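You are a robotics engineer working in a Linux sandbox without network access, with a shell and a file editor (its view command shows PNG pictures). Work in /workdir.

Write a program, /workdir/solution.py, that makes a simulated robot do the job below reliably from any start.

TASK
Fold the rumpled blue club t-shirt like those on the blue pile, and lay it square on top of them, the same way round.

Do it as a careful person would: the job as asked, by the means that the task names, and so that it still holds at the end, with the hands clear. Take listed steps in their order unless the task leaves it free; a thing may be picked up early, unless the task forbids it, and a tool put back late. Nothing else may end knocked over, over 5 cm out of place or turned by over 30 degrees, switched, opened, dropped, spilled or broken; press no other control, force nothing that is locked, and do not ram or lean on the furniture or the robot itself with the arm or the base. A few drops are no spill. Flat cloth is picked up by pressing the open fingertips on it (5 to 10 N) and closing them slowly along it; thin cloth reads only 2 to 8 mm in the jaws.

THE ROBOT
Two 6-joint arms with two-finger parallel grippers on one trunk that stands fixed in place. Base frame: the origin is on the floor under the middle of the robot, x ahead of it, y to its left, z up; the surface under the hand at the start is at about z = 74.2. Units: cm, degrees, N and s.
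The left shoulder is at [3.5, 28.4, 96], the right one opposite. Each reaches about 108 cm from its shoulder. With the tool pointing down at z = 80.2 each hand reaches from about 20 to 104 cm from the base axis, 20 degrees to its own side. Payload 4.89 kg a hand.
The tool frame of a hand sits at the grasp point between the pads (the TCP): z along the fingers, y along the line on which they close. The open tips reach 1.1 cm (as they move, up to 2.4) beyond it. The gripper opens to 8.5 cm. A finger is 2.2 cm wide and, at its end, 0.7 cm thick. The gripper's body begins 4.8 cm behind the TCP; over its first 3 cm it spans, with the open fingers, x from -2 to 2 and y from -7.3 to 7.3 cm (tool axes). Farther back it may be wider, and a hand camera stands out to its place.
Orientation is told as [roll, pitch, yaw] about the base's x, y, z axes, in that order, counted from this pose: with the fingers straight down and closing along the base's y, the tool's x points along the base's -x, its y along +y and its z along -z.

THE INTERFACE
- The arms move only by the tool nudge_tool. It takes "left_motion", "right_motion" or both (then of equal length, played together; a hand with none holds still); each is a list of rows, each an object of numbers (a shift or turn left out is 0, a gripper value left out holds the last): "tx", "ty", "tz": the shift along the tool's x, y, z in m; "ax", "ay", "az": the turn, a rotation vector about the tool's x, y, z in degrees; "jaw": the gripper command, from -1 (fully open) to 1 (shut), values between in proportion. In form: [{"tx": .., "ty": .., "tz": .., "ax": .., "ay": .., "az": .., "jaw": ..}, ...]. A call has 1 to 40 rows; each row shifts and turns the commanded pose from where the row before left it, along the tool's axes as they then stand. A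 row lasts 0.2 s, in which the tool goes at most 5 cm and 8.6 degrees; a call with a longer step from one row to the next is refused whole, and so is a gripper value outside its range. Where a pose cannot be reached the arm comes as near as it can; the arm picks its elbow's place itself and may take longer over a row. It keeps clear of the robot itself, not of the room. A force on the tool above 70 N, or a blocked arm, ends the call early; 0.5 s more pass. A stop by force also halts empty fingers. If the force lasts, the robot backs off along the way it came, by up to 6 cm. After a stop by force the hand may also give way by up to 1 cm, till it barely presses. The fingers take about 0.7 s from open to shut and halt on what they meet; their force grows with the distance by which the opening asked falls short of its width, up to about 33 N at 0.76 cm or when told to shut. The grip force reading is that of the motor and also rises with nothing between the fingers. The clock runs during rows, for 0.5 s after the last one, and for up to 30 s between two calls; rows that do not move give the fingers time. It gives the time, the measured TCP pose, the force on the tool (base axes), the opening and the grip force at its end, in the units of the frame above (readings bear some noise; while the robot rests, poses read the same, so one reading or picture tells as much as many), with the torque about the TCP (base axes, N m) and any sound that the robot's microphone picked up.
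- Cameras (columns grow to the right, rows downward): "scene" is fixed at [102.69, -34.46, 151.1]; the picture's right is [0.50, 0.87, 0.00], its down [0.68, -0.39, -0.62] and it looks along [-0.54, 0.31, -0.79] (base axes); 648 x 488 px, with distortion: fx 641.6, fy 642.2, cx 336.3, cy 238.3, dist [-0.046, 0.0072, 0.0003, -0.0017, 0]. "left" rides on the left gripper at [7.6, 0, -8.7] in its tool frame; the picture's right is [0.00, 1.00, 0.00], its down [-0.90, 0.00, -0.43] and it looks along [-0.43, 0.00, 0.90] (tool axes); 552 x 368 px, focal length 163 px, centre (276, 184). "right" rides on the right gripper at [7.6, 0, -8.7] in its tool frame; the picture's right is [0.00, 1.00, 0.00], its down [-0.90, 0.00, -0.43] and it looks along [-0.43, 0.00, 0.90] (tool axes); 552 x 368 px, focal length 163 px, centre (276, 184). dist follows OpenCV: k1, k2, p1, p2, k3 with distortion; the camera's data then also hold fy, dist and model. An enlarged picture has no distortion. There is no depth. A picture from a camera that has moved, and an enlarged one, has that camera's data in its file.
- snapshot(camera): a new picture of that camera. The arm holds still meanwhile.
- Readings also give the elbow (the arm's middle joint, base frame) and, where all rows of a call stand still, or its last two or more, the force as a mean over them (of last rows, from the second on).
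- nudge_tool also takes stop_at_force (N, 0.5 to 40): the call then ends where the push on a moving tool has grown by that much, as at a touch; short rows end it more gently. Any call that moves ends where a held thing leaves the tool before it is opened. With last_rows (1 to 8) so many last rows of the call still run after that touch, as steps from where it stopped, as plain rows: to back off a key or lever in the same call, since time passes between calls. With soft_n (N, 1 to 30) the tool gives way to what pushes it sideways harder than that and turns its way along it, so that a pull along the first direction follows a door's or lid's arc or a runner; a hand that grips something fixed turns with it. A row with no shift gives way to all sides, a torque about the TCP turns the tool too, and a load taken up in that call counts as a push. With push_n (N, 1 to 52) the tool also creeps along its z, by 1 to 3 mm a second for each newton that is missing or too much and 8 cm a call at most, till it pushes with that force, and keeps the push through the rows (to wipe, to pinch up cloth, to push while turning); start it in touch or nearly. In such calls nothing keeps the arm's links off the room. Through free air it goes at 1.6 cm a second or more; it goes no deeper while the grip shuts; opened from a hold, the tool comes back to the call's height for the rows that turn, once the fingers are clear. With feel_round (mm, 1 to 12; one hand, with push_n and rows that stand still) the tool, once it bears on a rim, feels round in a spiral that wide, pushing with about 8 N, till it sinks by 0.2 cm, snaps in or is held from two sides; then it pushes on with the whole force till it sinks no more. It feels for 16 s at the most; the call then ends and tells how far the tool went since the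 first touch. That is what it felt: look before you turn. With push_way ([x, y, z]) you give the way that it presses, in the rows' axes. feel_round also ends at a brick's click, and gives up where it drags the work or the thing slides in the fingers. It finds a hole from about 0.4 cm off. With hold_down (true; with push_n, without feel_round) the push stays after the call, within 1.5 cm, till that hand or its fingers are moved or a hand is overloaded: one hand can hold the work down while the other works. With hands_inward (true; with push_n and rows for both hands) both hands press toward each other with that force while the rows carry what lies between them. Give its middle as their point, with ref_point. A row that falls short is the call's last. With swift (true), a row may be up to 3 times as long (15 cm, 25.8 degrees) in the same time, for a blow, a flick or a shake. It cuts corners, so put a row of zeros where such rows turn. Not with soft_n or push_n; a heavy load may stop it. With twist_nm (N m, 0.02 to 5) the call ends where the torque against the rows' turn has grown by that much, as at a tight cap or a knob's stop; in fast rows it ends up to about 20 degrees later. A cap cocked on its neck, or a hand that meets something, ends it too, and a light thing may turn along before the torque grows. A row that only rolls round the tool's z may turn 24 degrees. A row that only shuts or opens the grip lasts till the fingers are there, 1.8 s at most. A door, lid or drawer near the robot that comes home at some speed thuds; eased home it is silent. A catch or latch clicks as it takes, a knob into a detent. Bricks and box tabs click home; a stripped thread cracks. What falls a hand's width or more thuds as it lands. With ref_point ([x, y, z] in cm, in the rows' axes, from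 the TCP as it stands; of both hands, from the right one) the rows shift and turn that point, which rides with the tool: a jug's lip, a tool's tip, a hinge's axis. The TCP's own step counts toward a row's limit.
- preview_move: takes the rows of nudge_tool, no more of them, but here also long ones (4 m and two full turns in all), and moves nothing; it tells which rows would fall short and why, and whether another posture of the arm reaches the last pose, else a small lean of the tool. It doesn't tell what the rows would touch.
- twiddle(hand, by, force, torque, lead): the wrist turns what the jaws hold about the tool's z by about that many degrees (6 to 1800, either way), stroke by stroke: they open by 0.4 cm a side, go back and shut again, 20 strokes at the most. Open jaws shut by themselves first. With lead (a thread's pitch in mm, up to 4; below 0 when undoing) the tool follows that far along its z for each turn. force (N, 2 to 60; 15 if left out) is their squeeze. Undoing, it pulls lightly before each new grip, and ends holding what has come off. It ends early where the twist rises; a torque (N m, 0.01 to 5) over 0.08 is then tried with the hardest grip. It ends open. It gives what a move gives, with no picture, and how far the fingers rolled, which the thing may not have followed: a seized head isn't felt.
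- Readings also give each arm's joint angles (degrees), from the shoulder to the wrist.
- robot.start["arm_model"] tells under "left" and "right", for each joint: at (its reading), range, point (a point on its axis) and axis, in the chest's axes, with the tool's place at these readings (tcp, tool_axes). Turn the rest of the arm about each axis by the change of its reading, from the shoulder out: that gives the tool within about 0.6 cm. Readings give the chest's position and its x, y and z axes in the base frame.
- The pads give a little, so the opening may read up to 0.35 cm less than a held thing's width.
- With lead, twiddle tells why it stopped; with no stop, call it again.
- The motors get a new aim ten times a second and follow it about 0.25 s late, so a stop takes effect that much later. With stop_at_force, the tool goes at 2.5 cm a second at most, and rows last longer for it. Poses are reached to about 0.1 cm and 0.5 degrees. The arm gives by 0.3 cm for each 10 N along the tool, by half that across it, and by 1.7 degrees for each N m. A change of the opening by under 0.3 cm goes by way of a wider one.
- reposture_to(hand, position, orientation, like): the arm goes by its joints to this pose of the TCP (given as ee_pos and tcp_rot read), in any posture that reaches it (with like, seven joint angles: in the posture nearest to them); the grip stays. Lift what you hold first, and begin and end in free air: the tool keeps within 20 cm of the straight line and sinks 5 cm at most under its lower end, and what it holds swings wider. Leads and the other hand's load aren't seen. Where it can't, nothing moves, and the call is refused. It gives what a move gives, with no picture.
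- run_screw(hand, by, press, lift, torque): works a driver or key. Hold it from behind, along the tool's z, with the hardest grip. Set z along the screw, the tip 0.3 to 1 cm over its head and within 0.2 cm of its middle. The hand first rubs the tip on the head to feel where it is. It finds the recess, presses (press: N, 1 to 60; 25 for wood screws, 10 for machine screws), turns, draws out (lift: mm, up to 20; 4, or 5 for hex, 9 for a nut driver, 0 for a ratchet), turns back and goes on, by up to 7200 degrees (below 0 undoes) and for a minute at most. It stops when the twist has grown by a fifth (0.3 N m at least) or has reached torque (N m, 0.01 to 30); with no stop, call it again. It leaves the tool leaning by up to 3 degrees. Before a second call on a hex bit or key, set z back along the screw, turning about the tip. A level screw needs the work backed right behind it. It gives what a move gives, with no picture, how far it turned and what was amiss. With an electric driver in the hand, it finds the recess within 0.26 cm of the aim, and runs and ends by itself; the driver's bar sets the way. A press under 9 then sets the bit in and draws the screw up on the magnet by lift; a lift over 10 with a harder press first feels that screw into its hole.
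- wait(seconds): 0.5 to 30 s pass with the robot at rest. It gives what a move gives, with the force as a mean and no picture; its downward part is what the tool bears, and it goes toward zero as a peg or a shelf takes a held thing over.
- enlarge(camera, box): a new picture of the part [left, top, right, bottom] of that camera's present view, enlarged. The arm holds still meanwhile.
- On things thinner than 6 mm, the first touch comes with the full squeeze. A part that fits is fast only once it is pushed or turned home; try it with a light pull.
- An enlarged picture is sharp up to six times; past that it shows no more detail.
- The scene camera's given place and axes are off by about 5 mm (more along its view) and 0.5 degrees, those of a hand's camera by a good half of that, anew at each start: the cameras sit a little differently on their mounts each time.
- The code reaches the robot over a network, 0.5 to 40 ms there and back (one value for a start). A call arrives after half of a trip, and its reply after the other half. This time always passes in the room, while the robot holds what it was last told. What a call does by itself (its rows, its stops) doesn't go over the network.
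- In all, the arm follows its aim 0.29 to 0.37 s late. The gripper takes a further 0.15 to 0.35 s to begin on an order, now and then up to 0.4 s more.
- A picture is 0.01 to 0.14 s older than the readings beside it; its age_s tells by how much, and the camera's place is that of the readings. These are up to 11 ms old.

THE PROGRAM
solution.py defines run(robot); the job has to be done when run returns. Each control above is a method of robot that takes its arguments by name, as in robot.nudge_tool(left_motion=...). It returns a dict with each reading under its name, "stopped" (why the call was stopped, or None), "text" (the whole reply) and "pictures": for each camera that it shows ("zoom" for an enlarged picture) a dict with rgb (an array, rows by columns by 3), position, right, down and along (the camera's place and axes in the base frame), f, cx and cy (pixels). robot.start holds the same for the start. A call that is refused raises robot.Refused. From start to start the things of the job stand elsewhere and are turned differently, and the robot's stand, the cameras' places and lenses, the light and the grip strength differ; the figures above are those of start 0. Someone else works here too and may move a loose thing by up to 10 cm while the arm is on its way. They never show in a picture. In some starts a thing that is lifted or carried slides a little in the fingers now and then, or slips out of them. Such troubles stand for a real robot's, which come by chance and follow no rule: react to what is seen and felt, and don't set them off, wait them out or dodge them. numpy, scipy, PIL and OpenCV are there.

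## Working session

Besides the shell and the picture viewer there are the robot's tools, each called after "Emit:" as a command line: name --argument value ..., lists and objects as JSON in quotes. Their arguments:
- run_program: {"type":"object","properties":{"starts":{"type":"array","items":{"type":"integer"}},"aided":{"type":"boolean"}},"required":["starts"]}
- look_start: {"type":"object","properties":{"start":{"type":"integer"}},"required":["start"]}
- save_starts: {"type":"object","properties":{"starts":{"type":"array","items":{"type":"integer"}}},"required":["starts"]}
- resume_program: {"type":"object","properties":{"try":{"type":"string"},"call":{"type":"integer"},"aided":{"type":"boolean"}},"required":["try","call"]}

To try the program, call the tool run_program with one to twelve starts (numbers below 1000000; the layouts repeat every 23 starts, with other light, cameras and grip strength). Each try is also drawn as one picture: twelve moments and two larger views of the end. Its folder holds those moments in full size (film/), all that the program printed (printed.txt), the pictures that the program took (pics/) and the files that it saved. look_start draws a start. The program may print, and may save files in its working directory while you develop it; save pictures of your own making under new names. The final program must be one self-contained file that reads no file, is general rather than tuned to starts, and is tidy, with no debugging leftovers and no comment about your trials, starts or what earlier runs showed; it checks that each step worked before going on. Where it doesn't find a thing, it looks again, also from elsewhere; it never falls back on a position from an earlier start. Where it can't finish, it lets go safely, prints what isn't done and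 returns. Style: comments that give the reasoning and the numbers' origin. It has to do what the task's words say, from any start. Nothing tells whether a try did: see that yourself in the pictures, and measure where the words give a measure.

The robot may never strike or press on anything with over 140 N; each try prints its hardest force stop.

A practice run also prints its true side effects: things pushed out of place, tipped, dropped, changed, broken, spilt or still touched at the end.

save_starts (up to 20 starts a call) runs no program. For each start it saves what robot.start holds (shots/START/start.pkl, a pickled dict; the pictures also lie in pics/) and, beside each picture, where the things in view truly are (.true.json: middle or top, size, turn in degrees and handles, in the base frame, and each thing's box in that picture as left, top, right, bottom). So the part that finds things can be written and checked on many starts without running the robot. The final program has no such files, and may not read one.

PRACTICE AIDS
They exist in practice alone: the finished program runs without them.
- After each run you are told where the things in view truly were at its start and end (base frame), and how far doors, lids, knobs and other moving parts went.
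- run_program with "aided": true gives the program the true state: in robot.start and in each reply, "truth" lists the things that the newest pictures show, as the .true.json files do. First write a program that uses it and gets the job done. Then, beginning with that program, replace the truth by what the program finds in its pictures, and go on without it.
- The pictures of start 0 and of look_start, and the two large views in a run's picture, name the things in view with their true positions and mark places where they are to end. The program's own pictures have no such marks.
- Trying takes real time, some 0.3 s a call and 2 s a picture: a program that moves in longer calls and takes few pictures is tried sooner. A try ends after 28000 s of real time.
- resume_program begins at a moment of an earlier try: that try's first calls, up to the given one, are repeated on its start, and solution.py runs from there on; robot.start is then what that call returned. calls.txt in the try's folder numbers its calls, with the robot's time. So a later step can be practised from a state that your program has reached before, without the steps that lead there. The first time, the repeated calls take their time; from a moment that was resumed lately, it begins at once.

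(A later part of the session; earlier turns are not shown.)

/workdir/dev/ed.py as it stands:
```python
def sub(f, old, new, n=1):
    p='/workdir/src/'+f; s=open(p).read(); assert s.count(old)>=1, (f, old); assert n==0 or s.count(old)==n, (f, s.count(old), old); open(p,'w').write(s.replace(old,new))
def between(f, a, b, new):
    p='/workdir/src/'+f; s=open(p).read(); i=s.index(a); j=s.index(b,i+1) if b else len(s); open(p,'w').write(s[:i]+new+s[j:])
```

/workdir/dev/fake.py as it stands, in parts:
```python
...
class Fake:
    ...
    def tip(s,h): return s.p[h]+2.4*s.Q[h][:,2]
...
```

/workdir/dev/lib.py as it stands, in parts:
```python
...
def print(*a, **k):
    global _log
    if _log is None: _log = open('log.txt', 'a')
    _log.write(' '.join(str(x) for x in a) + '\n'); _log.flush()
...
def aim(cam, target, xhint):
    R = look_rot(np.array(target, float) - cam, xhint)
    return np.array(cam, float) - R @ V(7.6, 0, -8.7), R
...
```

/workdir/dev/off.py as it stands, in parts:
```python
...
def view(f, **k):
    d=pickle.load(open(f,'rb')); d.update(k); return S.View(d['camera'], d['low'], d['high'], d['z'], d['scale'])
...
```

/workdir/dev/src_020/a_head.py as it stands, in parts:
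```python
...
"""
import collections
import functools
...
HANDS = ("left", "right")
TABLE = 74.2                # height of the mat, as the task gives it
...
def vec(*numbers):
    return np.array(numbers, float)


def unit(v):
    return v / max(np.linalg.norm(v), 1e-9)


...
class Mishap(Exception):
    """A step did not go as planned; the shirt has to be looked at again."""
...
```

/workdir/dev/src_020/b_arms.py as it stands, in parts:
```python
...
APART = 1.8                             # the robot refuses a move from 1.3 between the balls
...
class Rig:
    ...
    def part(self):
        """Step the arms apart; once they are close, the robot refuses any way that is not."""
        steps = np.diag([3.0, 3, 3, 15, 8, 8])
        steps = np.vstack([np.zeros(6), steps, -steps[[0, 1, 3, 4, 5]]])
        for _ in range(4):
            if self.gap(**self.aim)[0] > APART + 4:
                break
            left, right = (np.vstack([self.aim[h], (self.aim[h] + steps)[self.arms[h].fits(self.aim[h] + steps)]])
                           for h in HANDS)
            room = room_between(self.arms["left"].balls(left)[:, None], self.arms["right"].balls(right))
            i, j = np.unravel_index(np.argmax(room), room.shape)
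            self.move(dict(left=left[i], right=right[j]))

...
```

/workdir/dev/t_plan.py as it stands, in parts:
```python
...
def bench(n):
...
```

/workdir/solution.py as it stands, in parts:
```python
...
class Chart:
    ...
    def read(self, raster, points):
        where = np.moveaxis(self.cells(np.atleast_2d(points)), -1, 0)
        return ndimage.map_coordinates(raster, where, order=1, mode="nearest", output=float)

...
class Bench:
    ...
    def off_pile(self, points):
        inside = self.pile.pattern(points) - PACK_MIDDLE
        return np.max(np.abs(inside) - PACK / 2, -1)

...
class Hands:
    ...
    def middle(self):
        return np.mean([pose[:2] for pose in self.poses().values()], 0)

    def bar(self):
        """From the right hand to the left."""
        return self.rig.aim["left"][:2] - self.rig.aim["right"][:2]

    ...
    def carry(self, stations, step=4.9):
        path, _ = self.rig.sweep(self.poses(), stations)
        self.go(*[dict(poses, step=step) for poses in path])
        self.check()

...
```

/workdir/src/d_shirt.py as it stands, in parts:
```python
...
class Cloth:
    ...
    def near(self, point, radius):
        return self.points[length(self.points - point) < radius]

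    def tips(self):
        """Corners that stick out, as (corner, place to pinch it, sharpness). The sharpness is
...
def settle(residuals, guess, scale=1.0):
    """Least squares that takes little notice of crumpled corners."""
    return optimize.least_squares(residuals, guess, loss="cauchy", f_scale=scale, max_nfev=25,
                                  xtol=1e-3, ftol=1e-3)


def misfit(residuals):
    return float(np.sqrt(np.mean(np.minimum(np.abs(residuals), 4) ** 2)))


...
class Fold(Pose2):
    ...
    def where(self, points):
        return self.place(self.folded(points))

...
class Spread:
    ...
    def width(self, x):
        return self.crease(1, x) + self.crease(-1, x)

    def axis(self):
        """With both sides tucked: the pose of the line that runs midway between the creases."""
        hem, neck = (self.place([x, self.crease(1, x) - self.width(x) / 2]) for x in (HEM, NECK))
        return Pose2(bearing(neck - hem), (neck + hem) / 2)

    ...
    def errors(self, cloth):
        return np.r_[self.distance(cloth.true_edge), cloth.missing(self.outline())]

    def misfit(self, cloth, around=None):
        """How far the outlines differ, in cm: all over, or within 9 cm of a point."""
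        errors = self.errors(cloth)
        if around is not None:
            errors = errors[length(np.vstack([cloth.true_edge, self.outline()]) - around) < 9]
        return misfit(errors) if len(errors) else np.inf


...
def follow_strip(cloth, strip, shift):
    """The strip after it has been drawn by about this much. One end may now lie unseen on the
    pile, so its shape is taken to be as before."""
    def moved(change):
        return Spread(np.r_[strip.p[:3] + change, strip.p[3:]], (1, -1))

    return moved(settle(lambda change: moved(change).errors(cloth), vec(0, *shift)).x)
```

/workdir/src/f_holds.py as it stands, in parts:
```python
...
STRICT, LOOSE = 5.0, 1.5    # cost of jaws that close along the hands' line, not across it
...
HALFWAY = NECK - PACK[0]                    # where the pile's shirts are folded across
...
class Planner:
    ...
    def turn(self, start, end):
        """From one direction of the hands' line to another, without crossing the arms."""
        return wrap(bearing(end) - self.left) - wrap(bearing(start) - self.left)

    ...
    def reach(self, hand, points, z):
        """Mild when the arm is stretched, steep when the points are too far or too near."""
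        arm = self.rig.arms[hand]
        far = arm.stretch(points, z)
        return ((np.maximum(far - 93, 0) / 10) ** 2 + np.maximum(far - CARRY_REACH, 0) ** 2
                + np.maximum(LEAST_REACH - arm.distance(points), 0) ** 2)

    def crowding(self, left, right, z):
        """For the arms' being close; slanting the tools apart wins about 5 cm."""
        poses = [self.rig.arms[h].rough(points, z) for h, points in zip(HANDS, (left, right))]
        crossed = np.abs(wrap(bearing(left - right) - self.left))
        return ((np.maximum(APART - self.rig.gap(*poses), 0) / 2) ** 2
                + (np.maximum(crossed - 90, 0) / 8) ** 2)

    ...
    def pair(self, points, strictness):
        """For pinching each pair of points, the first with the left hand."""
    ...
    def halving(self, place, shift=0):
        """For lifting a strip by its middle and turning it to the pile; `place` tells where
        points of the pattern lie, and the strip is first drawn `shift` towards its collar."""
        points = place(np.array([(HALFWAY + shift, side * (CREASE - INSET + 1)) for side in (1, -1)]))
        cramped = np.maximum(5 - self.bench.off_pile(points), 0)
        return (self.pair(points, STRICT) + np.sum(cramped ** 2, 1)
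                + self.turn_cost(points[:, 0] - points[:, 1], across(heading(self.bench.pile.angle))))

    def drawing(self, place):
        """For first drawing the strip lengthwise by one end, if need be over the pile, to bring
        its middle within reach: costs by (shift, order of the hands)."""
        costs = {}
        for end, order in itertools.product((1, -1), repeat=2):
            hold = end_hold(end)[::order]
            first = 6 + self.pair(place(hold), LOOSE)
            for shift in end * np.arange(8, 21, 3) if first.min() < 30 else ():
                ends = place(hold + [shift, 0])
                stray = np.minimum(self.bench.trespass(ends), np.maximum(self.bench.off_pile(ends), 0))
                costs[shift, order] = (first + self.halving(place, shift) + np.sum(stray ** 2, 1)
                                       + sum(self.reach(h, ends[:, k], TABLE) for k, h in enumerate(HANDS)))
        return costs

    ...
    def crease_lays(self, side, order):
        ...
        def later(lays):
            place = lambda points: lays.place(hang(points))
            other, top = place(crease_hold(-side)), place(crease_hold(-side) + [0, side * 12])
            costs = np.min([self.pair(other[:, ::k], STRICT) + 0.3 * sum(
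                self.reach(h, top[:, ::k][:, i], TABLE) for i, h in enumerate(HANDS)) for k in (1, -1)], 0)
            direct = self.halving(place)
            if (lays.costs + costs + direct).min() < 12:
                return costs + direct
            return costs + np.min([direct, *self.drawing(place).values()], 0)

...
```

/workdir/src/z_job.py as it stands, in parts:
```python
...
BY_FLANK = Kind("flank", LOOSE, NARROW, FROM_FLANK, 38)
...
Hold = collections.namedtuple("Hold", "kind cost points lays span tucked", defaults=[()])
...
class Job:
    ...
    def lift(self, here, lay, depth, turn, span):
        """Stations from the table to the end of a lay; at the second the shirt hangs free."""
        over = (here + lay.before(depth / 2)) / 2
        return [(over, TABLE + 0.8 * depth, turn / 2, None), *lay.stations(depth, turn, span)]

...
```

```bash
cd /workdir; cat src/g_hands.py src/z_job.py src/dev_hooks.py
```

```text
# ---------------------------------------------------------------- handling cloth

PRESS = 8.0         # N on the open fingertips; the task asks for 5 to 10
# Openings to pinch with. The narrow one tends to take the top of two sheets alone, the wide one
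# gathers all layers. The gathered ridge holds half the opening's length of cloth.
NARROW, WIDE = 3.8, 5.0
HELD = 0.1          # cm: cloth reads 0.2 to 0.8 in the jaws, empty jaws read 0


class Hands:
    """Pinching, carrying and letting go."""

    def __init__(self, rig):
        self.rig = rig
        self.holding = []
        self.let_go = []        # where the cloth was last released

    def go(self, *legs, **options):
        stopped = self.rig.move(*legs, **options)
        if stopped:
            raise Mishap(stopped)

    def check(self):
        empty = [h for h in self.holding if self.rig.width(h) < HELD]
        if empty:
            raise Mishap(f"nothing in the {empty[0]} hand")

    def poses(self):
        return {h: self.rig.aim[h] for h in self.holding}

    def middle(self):
        return np.mean([pose[:2] for pose in self.poses().values()], 0)

    def bar(self):
        """From the right hand to the left."""
        return self.rig.aim["left"][:2] - self.rig.aim["right"][:2]

    def pinch(self, grips, opening):
        """Press the open fingertips on the cloth, close them along it, and lift a little."""
        rig = self.rig
        at = lambda z, **more: dict({h: raised(pose, z) for h, pose in grips.items()}, **more)
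        above = at(10)
        if (not all(rig.arms[h].fits(pose)[0] for h, pose in above.items())
                or len(above) == 2 and rig.gap(**above)[0] < APART):
            above, _ = rig.together(above)
        rig.travel({h: above.get(h, rig.idle(h)) for h in HANDS}, opening)
        self.go(at(2), at(0.6, step=1))
        self.holding = list(grips)
        self.go(at(0.6, rows=4), at(0.6, opening=0, rows=3), push_n=PRESS)
        self.go(at(2, step=1))
        self.check()

    def carry(self, stations, step=4.9):
        path, _ = self.rig.sweep(self.poses(), stations)
        self.go(*[dict(poses, step=step) for poses in path])
        self.check()

    def stretch(self, most):
        """Draw the hands apart until the cloth between them is just taut."""
        to = lambda span: self.rig.sweep(
            self.poses(), [(self.middle(), self.rig.aim["left"][2], 0, span)])[0]
        if most - length(self.bar()) > 0.5:
            taut = self.rig.move(*to(most), stop_at_force=2.5)
            self.check()
            if taut:        # the stop comes 0.3 s late, that is 0.8 cm a hand
                self.go(*to(length(self.bar()) - 1.0))
        dev("span", length(self.bar()))  # DEV

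    def keep(self, hand):
        """Leave the cloth to this hand alone."""
        for other in set(self.holding) - {hand}:
            self.go({other: self.rig.aim[other], "opening": 3.5})
            self.rig.travel({other: self.rig.idle(other)})
        self.holding = [hand]

    def release(self, way):
        """Open, and brush the pinched ridge outwards while rising."""
        poses, self.holding = self.poses(), []
        self.let_go = [pose[:2] for pose in poses.values()]
        away = lambda z: self.rig.together(
            {h: pose + vec(*1.5 * way, z, 0, 0, 0) for h, pose in poses.items()})[0]
        self.go(dict(poses, opening=3.5), away(0.5), away(8))
# ---------------------------------------------------------------- the job

MOST_STEPS = 40
MOST_STEPS = 14  # DEV
# What differs between the ways to hang the shirt from both hands: how much it matters that the
# jaws close across the hands' line, their opening, how deep the cloth hangs, and the most that
# the hands can be apart.
Kind = collections.namedtuple("Kind", "name strictness opening depth widest")
BY_ENDS = Kind("ends", LOOSE, NARROW, DIAGONAL + 2, 53)
BY_FLANK = Kind("flank", LOOSE, NARROW, FROM_FLANK, 38)
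BY_CREASE = Kind("crease", STRICT, WIDE, FROM_CREASE, 40)
CHECKED = vec(-18, 0, 18)   # where along the shirt its creases are judged
# One such hold: its own cost, the two places (the left hand's first), the lays that may follow,
# the hands' distance once the cloth is taut, and the sides that will then lie tucked under.
Hold = collections.namedtuple("Hold", "kind cost points lays span tucked", defaults=[()])


def landmark(cloth, shape, point):
    """Where to pinch the corner of the real cloth that is nearest to this corner of the fitted
    shape, and whether another layer is in the way (see Fold.overlap)."""
    place = shape.where(point)
    out = unit(place - shape.where(0.9 * point))
    near = cloth.near(place, 6)
    if not len(near):
        return place, 2
    overlap = shape.overlap(point)
    if not overlap or cloth.distance(place)[0] > -3.5:
        corner = near[np.argmax(near @ out - 0.5 * np.abs((near - place) @ across(out)))]
        place = cloth.near(corner, 3.4).mean(0)
    return place, overlap


def within_edge(cloth, line):
    """The point 2 cm before this line, of points 0.2 cm apart, last leaves the cloth."""
    inside = np.flatnonzero(cloth.distance(line) < 0)
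    return line[inside[-1] - 10] if len(inside) > 10 else None


def crease_ends(cloth, spread, side, offsets):
    """The two places to pinch on a line along this side, 2 cm within the cloth's real ends.
    `offsets` tells the line's distance from the middle line, by x."""
    x = np.arange(HEM - 4, NECK + 4, 0.2)
    line = spread.place(np.c_[x, side * np.broadcast_to(offsets(x), x.shape)])
    if np.sum(cloth.distance(line) < 0) > 100:
        return np.array([within_edge(cloth, line), within_edge(cloth, line[::-1])])


def crease_aim(x):
    """Where to pinch for a crease. The soft fold bulges by 0.3 cm, and the hem's corners spread
    by as much again when the strip is halved."""
    return CREASE - np.interp(x, [HEM, NECK], [0.8, 0.3])


def crease_error(spread, side):
    return np.abs(spread.crease(side, CHECKED) - CREASE).max()


def is_neat(cloth, spread):
    """Flat, with nothing sticking out, and creased about where the pile's shirts are."""
    if spread.misfit(cloth) > 0.8 or spread.errors(cloth).max() > 3 or spread.pleat > 3:
        return False
    if len(spread.creases) == 1:
        return crease_error(spread, *spread.creases) < 2.5
    off_centre = spread.crease(1, PRINT[0]) - spread.width(PRINT[0]) / 2
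    too_wide = spread.width(CHECKED) - 2 * CREASE
    return abs(off_centre) < 1.6 and -1.8 < too_wide.min() and too_wide.max() < 2.2


class Job:
    """Each step begins with a fresh look, so a shirt that has slipped, been moved or fallen
    badly is simply taken up again from the state that it is in."""

    def __init__(self, robot):
        self.rig = Rig(robot)
        self.hands = Hands(self.rig)
        self.library = FoldLibrary()
        self.bench = self.planner = None
        self.steps = []
        self.tucked = ()        # the sides that should be lying tucked under
        self.chance = np.random.default_rng(0)

    def run(self):
        self.bench = Bench(self.rig)
        self.planner = Planner(self.bench)
        for _ in range(MOST_STEPS):
            try:
                if self.step(self.survey() if self.steps else self.bench.heap):
                    return
            except Mishap as mishap:
                dev("MISHAP", mishap)  # DEV
                self.steps.append("mishap")
                self.recover()
        self.bench.find_shirt()  # DEV
        raise Stuck("the shirt would not lie as it should")

    def survey(self):
        """Look at the pile, on which the plans depend, and at the shirt."""
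        if self.bench.follow_pile():
            self.planner = Planner(self.bench)
        return self.bench.find_shirt()

    def step(self, cloth):
        """Do the most advanced thing that the shirt's state allows. True when all is done."""
        if cloth is None:
            return self.unstack()
        spread = fit_spread(cloth, self.tucked)
        neat = spread and self.tucked and is_neat(cloth, spread)
        dev_state(cloth, spread, None, neat)  # DEV
        if neat and len(self.tucked) == 2 and self.tries("stack") < 3:
            return self.stack(spread)
        if neat and len(self.tucked) == 1 and self.tries("tuck") < 4 and self.tuck(cloth, spread):
            return False
        if spread and (spread.misfit(cloth) > 2.1 or abs(spread.bend) > 25 or spread.pleat > 10):
            spread = None
        holds = []
        if spread and spread.face_up and self.tries("crease") < 6:
            holds += self.crease_holds(cloth, spread)
        # With a single fold the shirt covers at least half of its 1400 square cm.
        folds = fit_fold(cloth, self.library) if cloth.area > 700 and len(self.tucked) < 2 else []
        dev_state(cloth, spread, folds, neat)  # DEV
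        shapes = [(fold.misfit + fold.doubt, fold) for fold in folds[:1]]
        shapes += [(spread.misfit(cloth) + 0.2, spread)] if spread else []
        off, shape = min(shapes, key=lambda pair: pair[0], default=(np.inf, None))
        if off > (0.7 if self.streak("corner") else 1.55):      # a cone can mimic a fold
            shape = None
        if shape and self.tries("flank") < 4:
            holds += self.flank_holds(cloth, shape)
        if self.rehang(holds):
            return False
        if self.steps[-1:] == ["corner"] or self.steps[-3:] == ["corner", "ends", "mishap"]:
            if (not self.tries("ends") or cloth.area < 700) and self.rehang(self.end_holds(cloth)):
                return False
        self.take_corner(cloth, shape)
        return False

    def tries(self, name):
        """How often this step was begun since the shirt last hung from one corner."""
        return list(itertools.takewhile(lambda step: step != "corner", self.steps[::-1])).count(name)

    def streak(self, name):
        """How often this step has just been done in a row."""
        return len(list(itertools.takewhile(lambda step: step == name, self.steps[::-1])))

    def whim(self):
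        """A random cost that grows with recent mishaps, so that they are not simply repeated."""
        return self.chance.uniform(0, 6 * self.steps[-4:].count("mishap"))

    def begin(self, name, grips, opening, outline):
        self.steps.append(name)
        dev("STEP", name, *[x for h in grips for x in (h, grips[h])])  # DEV
        self.hands.pinch(grips, opening)
        self.bench.expected = bounds(outline, 6)

    def recover(self):
        """After a mishap, set down whatever is still held."""
        rig, hands = self.rig, self.hands
        for _ in range(3):
            try:
                high = [h for h in hands.holding if rig.width(h) >= HELD
                        and rig.aim[h][2] > self.bench.ground(rig.aim[h][:2]) + 5]
                if high:
                    hand = min(high, key=lambda h: self.planner.cone_lays(h).costs.min())
                    hands.keep(hand)
                    self.steps.append("corner")
                    self.trail_alone(hand)
                elif hands.holding:
                    hands.release(vec(0, 0))
                return
            except Mishap as mishap:
                dev("MISHAP again", mishap)  # DEV
                rig.part()
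        raise Stuck("the arms are blocked")

    def take_corner(self, cloth, shape):
        """Hang the shirt from one corner, which shakes out any tangle, and trail it."""
        options = [(-40 * sharp + self.chance.uniform(0, self.steps.count("corner")), point)
                   for _, point, sharp in cloth.tips()]
        for side in (1, -1) if shape else ():   # from a hem corner the opposite cuff hangs lowest
            point, overlap = landmark(cloth, shape, CORNER * [1, side])
            options.append((10 * overlap - 27, point))
        # Where it was just held to no avail, layers may be bunched; they would stay so.
        bunched = lambda point: any(length(point - place) < 7 for place in self.hands.let_go)
        self.take_best_corner([(cost + 12 * bunched(point), point) for cost, point in options
                               if cloth.distance(point)[0] < 0], cloth)

    def take_best_corner(self, options, cloth):
        best = np.inf, None
        for (cost, point), hand in itertools.product(options, HANDS):
            lays = self.planner.cone_lays(hand)
            cost += lays.costs.min() + self.whim()
            if cost < best[0] and point[0] > 1.2 - RIM:
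                grips, strain = choose_grips(self.bench, {hand: point}, vec(1, 0), 0,
                                             {hand: (lays.ends[np.argmin(lays.costs)], 0)})
                best = min(best, (cost + strain, grips), key=lambda option: option[0])
        if best[1] is None:
            raise Stuck("the shirt is out of reach")
        self.begin("corner", best[1], NARROW, cloth.edge)
        self.trail_alone(*best[1])

    def trail_alone(self, hand):
        lays, here = self.planner.cone_lays(hand), self.hands.middle()
        lay = lays.some(np.argmin(lays.costs + length(lays.before(CONE) - here) / 100))
        self.tucked = ()
        self.bench.expected = bounds(lay.place(grid([0, CONE + 4], [-11, 11])), 6)
        stations = lay.stations(CONE, 0, None)
        self.hands.carry([(0.8 * here + 0.2 * stations[0][0], TABLE + 38, 0, None), *stations])
        self.hands.release(lay.ways)

    def end_holds(self, cloth):
        """The trailed shirt by its two ends. Between two opposite corners it hangs with a single
        fold, which can be recognised."""
        return [Hold(BY_ENDS, -length(a[0] - b[0]) - 15 * (a[2] + b[2]), np.array([a[1], b[1]]),
                     self.planner.ends_lays(sense), ENDS_SPAN)
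                for a, b in itertools.permutations(cloth.tips(), 2) for sense in (1, -1)
                if length(a[0] - b[0]) > 28]

    def flank_holds(self, cloth, shape):
        """By the cuff and the hem corner of one side. No cloth lies beyond that line, so the
        shirt hangs in one layer and can be laid flat, either side up."""
        holds = []
        for side in (1, -1):
            points, overlaps = zip(*(landmark(cloth, shape, point) for point in flank_hold(side)))
            if max(overlaps) < 2 and length(points[0] - points[1]) > 20:
                true_side = side if shape.face_up else -side
                holds += [Hold(BY_FLANK, 25 + 8 * sum(overlaps) + (0 if up else 3), np.array(points)[::order],
                               self.planner.flank_lays(true_side, order, up), length(CUFF - CORNER))
                          for order in (1, -1) for up in (True, False)]
        return holds

    def crease_holds(self, cloth, spread):
        """The face-up shirt by the line of one crease. That draws out any pleat and lets the
        other side fall open, and as it is trailed down again the flap comes to lie underneath."""
        holds = []
        for side in (1, -1):
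            if side in spread.creases:      # a good crease is kept, by pinching just within it
                usable = crease_error(spread, side) < 1.5
                points = crease_ends(cloth, spread, side, lambda x: spread.crease(side, x) - 1.2)
            else:                           # the other flap must not reach under this pinch
                usable = spread.crease(-side, HEM) > 5.5
                points = crease_ends(cloth, spread, side, crease_aim)
            doubt = np.array([np.inf] if points is None else [spread.misfit(cloth, p) for p in points])
            if usable and doubt.max() < 1.0:
                cost = 15 * np.maximum(doubt - 0.4, 0).sum() + 12 * max(self.streak("crease") - 1, 0)
                holds += [Hold(BY_CREASE, cost, points[::order], self.planner.crease_lays(side, order),
                               length(points[0] - points[1]), (side,)) for order in (1, -1)]
        return holds

    def lift(self, here, lay, depth, turn, span):
        """Stations from the table to the end of a lay; at the second the shirt hangs free."""
        over = (here + lay.before(depth / 2)) / 2
        return [(over, TABLE + 0.8 * depth, turn / 2, None), *lay.stations(depth, turn, span)]

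    def rehang(self, holds):
        """Take the best of these holds, lift the shirt, stretch it and trail it down again.
        False if none is within reach."""
        planner, hands = self.planner, self.hands
        options = []
        for hold in holds:
            if hold.points[:, 0].min() > 1.2 - RIM:
                pinch = planner.pair(hold.points[None], hold.kind.strictness)[0]
                costs = (hold.lays.costs + hold.cost + self.whim()
                         + planner.turn_cost(hold.points[0] - hold.points[1], hold.lays.lines))
                options += [(costs[k] + min(pinch, 15), costs[k], hold, hold.lays.some(k))
                            for k in np.argsort(costs)[:2]]
        best = np.inf, None
        for estimate, cost, hold, lay in sorted(options, key=lambda option: option[0])[:14]:
            if estimate < best[0] - 1:
                turn = planner.turn(hold.points[0] - hold.points[1], lay.lines)
                grips, strain = self.try_out(hold.points, hold.kind.strictness, self.lift(
                    hold.points.mean(0), lay, hold.kind.depth, turn, hold.span))
                dev("  option", hold.kind.name, hold.points, "own", float(hold.cost), "lay", lay.costs, lay.ends, bearing(lay.ways), "turn", turn, "estimate", estimate - cost, "strain", strain)  # DEV
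                if cost + strain < best[0] and strain < 45:
                    best = cost + strain, (grips, hold, lay)
        if best[1] is None:
            return False
        grips, hold, lay = best[1]
        name, _, opening, depth, widest = hold.kind
        self.begin(name, grips, opening, lay.place(grid([-2, depth + 2], [-26, 26])))
        self.tucked = ()
        stations = lambda: self.lift(hands.middle(), lay, depth, planner.turn(hands.bar(), lay.lines), None)
        hands.carry(stations()[:2])
        hands.stretch(widest)
        hands.carry(stations()[2:])
        self.tucked = hold.tucked
        hands.release(lay.ways)
        return True

    def try_out(self, points, strictness, stations):
        """The grips for two points and the cost of going on through the stations, in thought."""
        line = points[0] - points[1]
        end, _, turn, span = stations[-1]
        spoke = turned(unit(line), turn) * (span or length(line)) / 2
        grips, cost = choose_grips(self.bench, dict(zip(HANDS, points)), line, strictness,
                                   dict(left=(end + spoke, turn), right=(end - spoke, turn)))
        try:
            return grips, cost + (self.rig.sweep(grips, stations)[1] if grips else 0)
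        except Mishap:
            return None, np.inf

    def tuck(self, cloth, spread):
        """Lift the second side by its crease line just until its flap hangs, and trail it back."""
        side = -self.tucked[0]
        # Half of the first crease's error is made up for, to keep the width.
        points = crease_ends(cloth, spread, side,
                             lambda x: crease_aim(x) + 0.5 * (CREASE - spread.crease(-side, x)))
        if points is None or points[:, 0].min() < 1.2 - RIM:
            return False
        out = turned(vec(0, side), spread.angle)
        arc = [(points.mean(0) - back * out, TABLE + height, 0, None) for back, height in ARC]
        grips, cost = min((self.try_out(points[::order], STRICT, arc) for order in (1, -1)),
                          key=lambda option: option[1])
        dev("  option tuck", points, cost)  # DEV
        if cost > 30:
            return False
        self.begin("tuck", grips, WIDE, spread.outline())
        self.tucked = (1, -1)
        self.hands.carry(arc, step=3.5)
        self.hands.release(out)
        return True

    def draw(self, spread, shift, order):
        """Draw the strip lengthwise by one end, and find it again."""
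        along = heading(spread.axis().angle) * shift
        points = spread.axis().place(end_hold(shift)[::order])
        end = points.mean(0) + along
        floor = self.bench.ground(points + along).max()
        stations = [(points.mean(0), floor + 3, 0, None), (end, floor + 3, 0, None), (end, floor + 1.5, 0, None)]
        grips, cost = self.try_out(points, LOOSE, stations)
        dev("  option draw", points, shift, cost)  # DEV
        if not grips:
            raise Mishap("the strip is out of reach")
        self.begin("draw", grips, WIDE, spread.outline() + along)
        self.hands.carry(stations, step=3)
        self.hands.release(unit(along))
        cloth = self.bench.find_shirt()
        spread = cloth and follow_strip(cloth, spread, along)
        dev_state(cloth, spread, None, is_neat(cloth, spread))  # DEV
        if not spread or spread.misfit(cloth) > 1.2:
            raise Mishap("the strip has come undone")
        return spread

    def stack(self, spread):
        """Lift the strip by its middle, which folds it in half, and trail it onto the pile."""
        bench, planner, hands = self.bench, self.planner, self.hands
        pile = bench.pile = bench.find_pile(bench.pile.place(PACK_MIDDLE), spread.outline())
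        place = lambda points: spread.axis().place(points)[None]
        costs = {None: planner.halving(place), **planner.drawing(place)}
        choice = min(costs, key=lambda key: costs[key][0])
        dev("  halving", costs[None], choice, costs[choice])  # DEV
        if choice:
            spread = self.draw(spread, *choice)
        axis, way = spread.axis(), -heading(pile.angle)
        lay = Lays(pile.place([HALFWAY + 0.42 * WIDE, 0]), way, -1, 0)
        turn = planner.turn(heading(axis.angle + 90), lay.lines)
        # Clear of the table, over the pile's far end, and then forward as fast as down.
        stations = [(axis.place([HALFWAY, 0]), TABLE + 27, 0, None)] + [
            (lay.before(back), PILE_TOP + height, turn, None)
            for back, height in ((24, 24), (23, 20), (6, 5.5), (0, 1.5))]
        options = []
        for inset in INSET - vec(0, 0.5, 1, 1.6):     # the arms may need more room
            points = axis.place([(HALFWAY, side * (spread.width(HALFWAY) / 2 - inset)) for side in (1, -1)])
            grips, cost = self.try_out(points, 3 * STRICT, stations)
            options.append((cost + 10 * (INSET - inset), grips))
            dev("  option stack", points, cost)  # DEV
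        _, grips = min(options, key=lambda option: option[0])
        if not grips:
            self.steps.append("stack")
            return False
        self.begin("stack", grips, WIDE, bench.pile_outline(0))
        self.tucked = ()
        hands.carry(stations[:2], step=3.5)
        hands.carry([(end, z, 0, None) for end, z, _, _ in stations[2:]], step=3)
        hands.release(way)
        return bench.lies_square(bench.look_at_pile()) or self.unstack()

    def unstack(self):
        """Take a shirt that lies badly on the pile off again, to start afresh."""
        bench = self.bench
        cloth = bench.look_at_pile()
        if cloth is None or len(self.steps) > MOST_STEPS - 20:      # too late to start afresh
            raise Stuck("the shirt does not lie square on the pile")
        self.steps.append("unstack")
        dev("STEP unstack")  # DEV
        # Where it overhangs, the cloth is surely the loose shirt; else its middle is tried.
        places = [bench.pile.place(PACK_MIDDLE + [x, 0]) for x in (0, 6)]
        options = [(2 * max(-bench.off_pile(p), 0) ** 0.5, p) for p in places + [tip[1] for tip in cloth.tips()]
                   if not -2 < bench.off_pile(p) < 4]
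        self.take_best_corner(options, cloth)
        return False

    def finish(self):
        """Let go of whatever is held, and clear the hands."""
        try:
            self.recover()
            self.rig.travel({h: self.rig.idle(h) for h in HANDS})
        except (Stuck, Mishap) as trouble:
            print("The hands could not be cleared:", trouble)


def dev_state(cloth, spread, folds, neat):  # DEV
    v = cloth.view; im = np.ascontiguousarray(v.rgb[::-1, ::-1, ::-1])  # DEV
    px = lambda p: np.int32(np.array(v.shape)[::-1] - 1 - v.cells(p)[:, ::-1])  # DEV
    text = f"A{cloth.area:.0f} P{cloth.print_area:.0f}"  # DEV
    if folds: text += f" fold {folds[0].misfit:.2f}+{folds[0].doubt:.1f} up{folds[0].face_up:d}"  # DEV
    if spread: text += f" {'U' if spread.face_up else 'D'}{spread.misfit(cloth):.2f} x{spread.errors(cloth).max():.1f} p{spread.pleat:.1f} b{spread.bend:.0f} " + " ".join(str(c.round(1)) for c in spread.creases.values()) + " neat" * bool(neat)  # DEV
    if folds:  # DEV
        for q, t in zip(px(folds[0].where(PATTERN.edge)), (folds[0].beyond(PATTERN.edge) > 0) == folds[0].flap_on_top): cv2.circle(im, tuple(q), 1, (0, 255, 255) if t else (60, 60, 255), -1)  # DEV
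    elif spread:  # DEV
        for q in px(spread.outline())[::2]: cv2.circle(im, tuple(q), 1, (0, 255, 0), -1)  # DEV
    cv2.imwrite(f"s{_n[0]:02d}.png", im); dev("STATE", _n[0], text)  # DEV


def run(robot):
    robot = DevResume(robot)  # DEV
    job = Job(robot)
    try:
        job.run()
    except (Stuck, Mishap) as trouble:
        print("The shirt is not folded and stacked:", trouble)
    job.finish()
import os, re, time, pickle  # DEV
_t0 = time.time(); _n = [0]; START = int((re.search(r"start(\d+)", os.getcwd()) or [0, -1])[1])  # DEV
def dev(*a):  # DEV
    with open("log.txt", "a") as f: f.write(" ".join(str(np.round(x, 1).tolist() if isinstance(x, (np.ndarray, float)) else x) for x in a) + "\n")  # DEV
def dev_move(rig, hands, n, options):  # DEV
    r = rig.reading  # DEV
    dev(f"   [{r['time_s']:6.1f} real {time.time() - _t0:5.0f}] n={n}", options or "", (r["stopped"] or "")[:90], re.findall(r"[^.\n]*(?:short|block|reach|sound|heard)[^\n]*", r["text"])[:2] or "", *[x for h in hands for x in ("|", h[0], rig.measured(h), "err", length(rig.measured(h)[:3] - rig.aim[h][:3]), "F", rig.force(h), f"w{rig.width(h)} g{r[h + '_grasp_force']}")])  # DEV
def dev_view(view, camera):  # DEV
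    _n[0] += 1  # DEV
    pickle.dump(dict(camera=camera, low=view.low, high=view.low + np.array(view.shape) / view.scale, z=view.z, scale=view.scale), open(f"v{_n[0]:02d}.pkl", "wb"))  # DEV
    cv2.imwrite(f"v{_n[0]:02d}.png", view.rgb[::-1, ::-1, ::-1]); dev("view", _n[0], "eye", view.eye)  # DEV
class DevResume:  # DEV
    def __init__(s, robot):  # DEV
        s.r = robot; s.start = robot.start  # DEV
        if robot.start["time_s"] > 1:  # DEV
            o = pickle.load(open(f"/workdir/shots/{START % 23}/start.pkl", "rb")); s.start = {**o, **{k: v for k, v in robot.start.items() if k not in ("pictures", "arm_model")}}  # DEV
    def __getattr__(s, k): return getattr(s.r, k)  # DEV
```

```bash
cd /workdir; cat dev/ed.py; python3 dev/build.py src/z_job.py clean; awk 'length > 104 {print FILENAME": "FNR": "length}' solution.py | wc -l; awk 'length > 104 {print FNR": "length": "$0}' solution.py; python3 - <<'E'
import ast,re,collections
src=open('/workdir/solution.py').read()
t=ast.parse(src)
names=set()
for n in ast.walk(t):
    if isinstance(n,(ast.FunctionDef,ast.ClassDef)): names.add(n.name)
    if isinstance(n,ast.Assign):
        for tg in n.targets:
            for x in ast.walk(tg):
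                if isinstance(x,ast.Name): names.add(x.id)
                if isinstance(x,ast.Attribute): names.add(x.attr)
for nm in sorted(names):
    c=len(re.findall(r'\b'+nm+r'\b',src))
    if c<2: print('unused',nm)
E
```

```text
def sub(f, old, new, n=1):
    p='/workdir/src/'+f; s=open(p).read(); assert s.count(old)>=1, (f, old); assert n==0 or s.count(old)==n, (f, s.count(old), old); open(p,'w').write(s.replace(old,new))
def between(f, a, b, new):
    p='/workdir/src/'+f; s=open(p).read(); i=s.index(a); j=s.index(b,i+1) if b else len(s); open(p,'w').write(s[:i]+new+s[j:])
1894 lines
12
280: 106:                 totals = np.where(room < APART, np.inf, costs[i, j] + 0.12 * np.maximum(6 - room, 0) ** 2)
420: 114:             left, right = (np.vstack([self.aim[h], (self.aim[h] + steps)[self.arms[h].fits(self.aim[h] + steps)]])
669: 107:             share = [len(self.near(corner, r)) / (np.pi * (r * self.view.scale) ** 2) for r in (2, 2.8, 5)]
929: 105:         strain = [spread.bend / (15, 6, 1)[len(sides)], spread.pleat / 6, min(spread.pleat, 0), p[5] / 2]
1341: 108:                                        + sum(self.reach(h, ends[:, k], TABLE) for k, h in enumerate(HANDS)))
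1355: 107:                 self.reach(h, top[:, ::k][:, i], TABLE) for i, h in enumerate(HANDS)) for k in (1, -1)], 0)
1407: 107:         cone = np.array([(depth, side * (2 + depth / 5)) for depth in range(0, 49, 8) for side in (-1, 1)])
1720: 110:                 holds += [Hold(BY_FLANK, 25 + 8 * sum(overlaps) + (0 if up else 3), np.array(points)[::order],
1774: 108:         stations = lambda: self.lift(hands.middle(), lay, depth, planner.turn(hands.bar(), lay.lines), None)
1820: 113:         stations = [(points.mean(0), floor + 3, 0, None), (end, floor + 3, 0, None), (end, floor + 1.5, 0, None)]
1851: 108:             points = axis.place([(HALFWAY, side * (spread.width(HALFWAY) / 2 - inset)) for side in (1, -1)])
1874: 112:         options = [(2 * max(-bench.off_pile(p), 0) ** 0.5, p) for p in places + [tip[1] for tip in cloth.tips()]
```

```bash
cd /workdir; cat dev/fake.py | head -80; ls runs | tail -5; ls runs/$(ls runs | tail -1) | head -30
```

```text
# offline stand-in: kinematics + ideal cloth.  python3 dev/fake.py starts...
import sys, os, pickle, shutil, importlib.util, traceback, time, json, numpy as np, cv2
os.chdir('/workdir'); sys.path.insert(0,'/workdir/dev')
from scipy.spatial.transform import Rotation as Rot
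import lib, col
HALF=np.array([(20.5,0),(20.9,3),(22,5.3),(18.2,12.3),(12.5,23),(3.8,19.2),(4.6,15.5),(-22,15.5)]); POLY=np.vstack([HALF,HALF[::-1]*[1,-1]])
g=np.stack(np.meshgrid(np.arange(-22,22,.2),np.arange(-23,23,.2)),-1).reshape(-1,2)
P=g[np.array([cv2.pointPolygonTest(np.float32(POLY),tuple(p),False)>0 for p in g])]
INK=((abs(P[:,1])<5.6)&(P[:,0]>.2)&(P[:,0]<8.2))|((abs(P[:,1])<4)&(P[:,0]>11.3)&(P[:,0]<12.5))
ac=lambda v:np.array([-v[1],v[0]]); un=lambda v:v/np.linalg.norm(v)
class Fake:
    class Refused(Exception): pass
    def __init__(s,n):
        s.start=pickle.load(open(f'/workdir/shots/{n%23}/start.pkl','rb')); os.chdir('/workdir'); s.O,s.R,h=col.frame(n%23); s.rng=np.random.default_rng(n)
        s.p={h:np.array(s.start[h+'_ee_pos']) for h in ('left','right')}; s.Q={h:lib.rot(s.start[h+'_tcp_rot']) for h in s.p}
        s.w={h:8.5 for h in s.p}; s.held={}; s.t=0; s.notes=[]; s.trace=[]
        c=np.array(h['centre'][:2]); a=[(22,5.3),(22,-5.3),(12.5,23),(12.5,-23)][n//23%4]
        s.cone(np.array(a),c+s.R@[10,8],un(s.R@[10,8.]),.5); s.mingap=99
    def cone(s,a,end,way,k=1):
        d=P-a; r=np.linalg.norm(d,axis=1); an=np.arctan2(d[:,1],d[:,0])-np.arctan2(*-a[::-1])
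        s.W=end-k*.95*(r-1.5)[:,None]*way+((1.5+r*.19)*np.sin(5*an))[:,None]*ac(way); s.L=r/60; s.F=np.zeros(len(P),bool)
    def tip(s,h): return s.p[h]+2.4*s.Q[h][:,2]
    def reading(s,stopped=None):
        r=dict(time_s=s.t,stopped=stopped,text='')
        for h in s.p: r.update({h+'_ee_pos':s.p[h].round(2),h+'_tcp_rot':Rot.from_matrix(s.Q[h]@lib.R0).as_euler('xyz',degrees=True),h+'_wrist_force':np.array([0,0,6. if s.tip(h)[2]<74.5 else 0]),h+'_grip_width':s.w[h] if s.w[h]>0 else .4*(h in s.held),h+'_grasp_force':0})
        return r
    def note(s,t):
        if t not in s.notes: s.notes.append(t)
    def nudge_tool(s,left_motion=None,right_motion=None,stop_at_force=None,**k):
        M={h:m for h,m in (('left',left_motion),('right',right_motion)) if m}; assert len({len(m) for m in M.values()})==1 and all(len(m)<=40 for m in M.values())
        for i in range(len(list(M.values())[0])):
            s.t+=.2; opened=[]
            for h,m in M.items():
                r=m[i]; t=np.array([r[k] for k in ('tx','ty','tz')])*100; a=np.array([r[k] for k in ('ax','ay','az')])
                assert np.linalg.norm(t)<=5 and np.linalg.norm(a)<=8.6,(t,a)
                p=s.p[h]+s.Q[h]@t; Q=s.Q[h]@Rot.from_rotvec(a,degrees=True).as_matrix(); q=lib.ik(h,p,Q)
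                if q is None or q[6]>81.5 or q[6]<16 or abs(q[5])>175 or not 12<q[4]<168 or not -95<q[1]<112 or not -66<(q[3]+66)%360-66<273: s.note(f'IK {h} t{s.t:.0f} {None if q is None else q.round()}')
                s.p[h],s.Q[h]=p,Q
                if 'jaw' in r:
                    w=(1-r['jaw'])*4.25
                    if w<.01 and s.w[h]>=.01:
                        d=np.linalg.norm(s.W-s.tip(h)[:2],axis=1); n=np.flatnonzero(d<1.2)
                        if len(n): n=n[s.L[n]>s.L[n].max()-.2]; j=n[np.argmin(d[n])]; s.held[h]=(P[j],s.F[j],s.tip(h)); s.trace=[]
                    if w>1 and h in s.held: opened.append(h)
                    s.w[h]=w if w>=.01 else 0
            if s.held: s.trace.append(np.mean([s.tip(h) for h in s.held],0))
            if opened: s.drop()
            import solution as S
            rig=S._rig; rig_r=rig.reading; rig.reading=s.reading(); ps=[rig.measured(h) for h in s.p]; g=rig.gap(*ps)[0]; s.mingap=min(s.mingap,g); rig.reading=rig_r
            if g<1.0: open('log.txt','a').write(f'GAP {g:.1f} t{s.t:.1f} {ps[0].round()} {ps[1].round()}\n')
            if stop_at_force and len(s.held)==2:
                D=np.linalg.norm(s.held['left'][0]-s.held['right'][0]); v=s.tip('left')-s.tip('right'); e=np.linalg.norm(v)-D-.5
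                if e>0: s.p['left']-=un(v)*e/2; s.p['right']+=un(v)*e/2; s.t+=.5; return s.reading('force')
        s.t+=.5; return s.reading()
    def drop(s):
        T=np.array(s.trace); way=un(T[-1,:2]-T[max(0,len(T)-5),:2]+1e-6); H=s.held; s.held={}
        if len(H)==1:
            (a,f,p0),=H.values()
            if T[-1,2]>78.5:
                d=(P[:,0]-a[0]); s.W=T[-1,:2]-(abs(d)-1)[:,None]*way-np.clip(P[:,1],-9.3,9.3)[:,None]*ac(way); s.L=(d>0)*1.; s.F=d>0; s.note(f'STACK {a.round(1)} {f}'); return
            return s.cone(a,T[-1,:2],way)
        (a,f,pa),(b,_,pb)=H['left'],H['right']; l,r=s.tip('left')[:2],s.tip('right')[:2]; e=un(l-r); n=ac(e)*np.sign(ac(e)@way)
        if np.linalg.norm(l-r)<20:
            if T[:,2].max()<74.2+12: s.W=s.W+(l+r-pa[:2]-pb[:2])/2; s.note('DRAW'); return
            d=P[:,0]-(a[0]+b[0])/2; y=np.where(abs(P[:,1])>9.3,np.sign(P[:,1])*18.6-P[:,1],P[:,1]); s.W=(l+r)/2-(abs(d)-1)[:,None]*n+y[:,None]*e; s.F=(d>0)&(abs(P[:,1])<9.3); s.L=s.F*1.; s.note(f'STACK {a.round(1)} {b.round(1)} {f}'); return
        if T[:,2].max()<74.2+22:
            e0=un((pa-pb)[:2]); n0=ac(e0)*np.sign(ac(e0)@way); d=s.W-(pa+pb)[:2]/2; t=d@n0; s.L=np.where(t>0,-s.L-1,s.L+1); s.F=s.F^(t>0)
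            s.W=(l+r)/2+(d@e0)[:,None]*e-(abs(t)+0.5)[:,None]*n; return
        e0=un(a-b); d=P-(a+b)/2; t=d@ac(e0); s.W=(l+r)/2+(d@e0)[:,None]*e-abs(t)[:,None]*n
        s.F=(t>0)==(ac(e)@-n>0); s.L=(s.F==f)*1.
    def snapshot(s,camera): return {}
    def enlarge(s,camera,box):
        assert 0<=box[0]<box[2]<=552 and 0<=box[1]<box[3]<=368,box
        c=lib.hand_cam(s.p[camera],s.Q[camera]); k=min(552/(box[2]-box[0]),368/(box[3]-box[1])); c.update(f=c['f']*k,cx=276-((box[0]+box[2])/2-276)*k,cy=184-((box[1]+box[3])/2-184)*k)
        X,Y=np.meshgrid((np.arange(552)+.5-c['cx'])/c['f'],(np.arange(368)+.5-c['cy'])/c['f']); ray=c['along']+X[...,None]*c['right']+Y[...,None]*c['down']
        hit=lambda z:((c['position']+ray*((z-c['position'][2])/np.minimum(ray[...,2:],-1e-3)))[...,:2]-s.O)@s.R
        u,v=np.moveaxis(hit(74.2),-1,0); im=np.full((368,552,3),90,np.uint8); im[(u>-2.5)&(v<24.6)]=200; im[(u>0)&(u<42.6)&(v<0)&(v>-55.7)]=(70,120,108)
        def paint(W,L,F,ink,z):
            tex=np.zeros((600,700,3),np.uint8); o=np.argsort(L); ij=np.clip(np.int32((W[o]+[20,80])*5),0,[598,698]); lay=np.full((600,700),-9.,np.float32)
            for lv in np.unique(np.round(L)):
fake_start57
fake_start7
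fake_start80
fake_start83
fake_start9
log.txt
s06.png
s08.png
s10.png
s12.png
s14.png
s16.png
v01.pkl
v01.png
v02.pkl
v02.png
v03.pkl
v03.png
v04.pkl
v04.png
v05.pkl
v05.png
v06.pkl
v06.png
v07.pkl
v07.png
v08.pkl
v08.png
v09.pkl
v09.png
v10.pkl
v10.png
v11.pkl
v11.png
v12.pkl
```

```bash
cd /workdir; cp -r src dev/src_020b; python3 - <<'E'
import sys; sys.path.insert(0,'dev')
from ed import *
between('a_head.py','"""Fold','import collections','''"""Fold the rumpled club t-shirt like those on the blue pile, and lay it square on top of them.

The shirts on the pile lie print up, with both sides tucked under and the lower half folded
beneath the chest. The loose shirt gets there by steps, each of which pinches it, lets it hang
and trails it down again:

    corner  from one corner, which shakes out any tangle and leaves a cone
    ends    from both ends of that cone, which leaves a single fold that can be recognised
    flank   from a cuff and the hem corner below it, which lays it flat and can turn it over
    crease  from the line of the first crease, so that this side comes to lie underneath
    tuck    the same for the other side, in a low arc that leaves the first as it is
    draw    lengthwise along the table, if the middle of the strip is out of reach
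    stack   from the middle of the strip, which halves it, onto the pile

Before each step the hand cameras look at the pile and at the shirt, and the shirt's pattern is
fitted to what they see. That checks the last step and decides on the next. A last look checks the
result; a shirt that does not lie square is taken off and folded anew.

Units are cm, degrees and N.
"""
''')
sub('b_arms.py','''                totals = np.where(room < APART, np.inf, costs[i, j] + 0.12 * np.maximum(6 - room, 0) ** 2)
''','''                tight = 0.12 * np.maximum(6 - room, 0) ** 2
                totals = np.where(room < APART, np.inf, costs[i, j] + tight)
''')
sub('b_arms.py','''            left, right = (np.vstack([self.aim[h], (self.aim[h] + steps)[self.arms[h].fits(self.aim[h] + steps)]])
                           for h in HANDS)
''','''            near = {h: self.aim[h] + steps for h in HANDS}
            left, right = (np.vstack([self.aim[h], near[h][self.arms[h].fits(near[h])]]) for h in HANDS)
''')
sub('b_arms.py','''        steps = np.vstack([np.zeros(6), steps, -steps[[0, 1, 3, 4, 5]]])
''','''        steps = np.vstack([steps, -steps[[0, 1, 3, 4, 5]]])     # any way but down
''')
sub('d_shirt.py','''            share = [len(self.near(corner, r)) / (np.pi * (r * self.view.scale) ** 2) for r in (2, 2.8, 5)]
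''','''            share = [len(self.near(corner, r)) / (np.pi * (r * self.view.scale) ** 2)
                     for r in (2, 2.8, 5)]
''')
sub('d_shirt.py','''        strain = [spread.bend / (15, 6, 1)[len(sides)], spread.pleat / 6, min(spread.pleat, 0), p[5] / 2]
''','''        limpness = (15, 6, 1)[len(sides)]
        strain = [spread.bend / limpness, spread.pleat / 6, min(spread.pleat, 0), p[5] / 2]
''')
sub('d_shirt.py','''    return moved(settle(lambda change: moved(change).errors(cloth), vec(0, *shift)).x)
''','''    # The pinch gathers some cloth and the release brushes it on, so it may have come farther.
    fits = [settle(lambda change: moved(change).errors(cloth), vec(0, *shift + more * unit(shift)))
            for more in (0, 2, 4)]
    return moved(min(fits, key=lambda fit: fit.cost).x)
''')
sub('f_holds.py','''                costs[shift, order] = (first + self.halving(place, shift) + np.sum(stray ** 2, 1)
                                       + sum(self.reach(h, ends[:, k], TABLE) for k, h in enumerate(HANDS)))
''','''                costs[shift, order] = (first + self.both_reach(ends) + np.sum(stray ** 2, 1)
                                       + self.halving(place, shift))
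''')
sub('f_holds.py','''            costs = np.min([self.pair(other[:, ::k], STRICT) + 0.3 * sum(
                self.reach(h, top[:, ::k][:, i], TABLE) for i, h in enumerate(HANDS)) for k in (1, -1)], 0)
''','''            costs = np.min([self.pair(other[:, ::k], STRICT) + 0.3 * self.both_reach(top[:, ::k])
                            for k in (1, -1)], 0)
''')
sub('f_holds.py','''    def crowding(self, left, right, z):
''','''    def both_reach(self, points):
        """The same for each pair of points on the table, the first with the left hand."""
        return sum(self.reach(hand, points[:, k], TABLE) for k, hand in enumerate(HANDS))

    def crowding(self, left, right, z):
''')
sub('f_holds.py','''        cone = np.array([(depth, side * (2 + depth / 5)) for depth in range(0, 49, 8) for side in (-1, 1)])
''','''        cone = np.array([(depth, side * (2 + depth / 5))
                         for depth in range(0, 49, 8) for side in (-1, 1)])
''')
sub('z_job.py','''                holds += [Hold(BY_FLANK, 25 + 8 * sum(overlaps) + (0 if up else 3), np.array(points)[::order],
''','''                cost = 25 + 8 * sum(overlaps)       # dearer than going on to a crease
                holds += [Hold(BY_FLANK, cost + (0 if up else 3), np.array(points)[::order],
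''')
sub('z_job.py','''        stations = lambda: self.lift(hands.middle(), lay, depth, planner.turn(hands.bar(), lay.lines), None)
        hands.carry(stations()[:2])
''','''
        def stations():
            return self.lift(hands.middle(), lay, depth, planner.turn(hands.bar(), lay.lines), None)

        hands.carry(stations()[:2])
''')
sub('z_job.py','''        stations = [(points.mean(0), floor + 3, 0, None), (end, floor + 3, 0, None), (end, floor + 1.5, 0, None)]
''','''        stations = [(place, floor + height, 0, None)
                    for place, height in ((points.mean(0), 3), (end, 3), (end, 1.5))]
''')
sub('z_job.py','''            points = axis.place([(HALFWAY, side * (spread.width(HALFWAY) / 2 - inset)) for side in (1, -1)])
''','''            half = spread.width(HALFWAY) / 2 - inset
            points = axis.place([(HALFWAY, half), (HALFWAY, -half)])
''')
sub('z_job.py','''        options = [(2 * max(-bench.off_pile(p), 0) ** 0.5, p) for p in places + [tip[1] for tip in cloth.tips()]
                   if not -2 < bench.off_pile(p) < 4]
''','''        places += [tip[1] for tip in cloth.tips()]
        options = [(2 * max(-bench.off_pile(p), 0) ** 0.5, p) for p in places
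                   if not -2 < bench.off_pile(p) < 4]
''')
sub('z_job.py','spread.misfit(cloth) > 1.2:\n            raise Mishap("the strip has come undone")','spread.misfit(cloth) > 1.5:\n            raise Mishap("the strip has come undone")')
sub('z_job.py','''MOST_STEPS = 40
MOST_STEPS = 14  # DEV
''','''MOST_STEPS = 50             # a fold takes six steps when all goes well
''')
E
python3 dev/build.py; grep -n "is_neat(cloth, spread))  # DEV" solution.py; time python3 dev/fake.py 0 1 2 4 2>&1 | tail -20
```

```text
1979 lines
1894:        dev_state(cloth, spread, None, is_neat(cloth, spread))  # DEV
0 160s cpu6 gap2 corner ends flank crease tuck stack ['STACK [-1.  3.] [-0.8 -3.2] True']
1 157s cpu6 gap2 corner ends flank crease tuck stack ['STACK [-0.8  3. ] [-0.8 -2.4] True']
2 184s cpu5 gap2 corner ends flank crease tuck draw stack ['DRAW', 'STACK [-0.2  3.8] [-0.6 -3.4] True']
4 186s cpu5 gap2 corner ends flank crease tuck draw stack ['DRAW', 'STACK [-0.4  4.4] [-1.4 -3.8] True']
real	0m23.042s
user	0m23.525s
sys	0m0.604s
```

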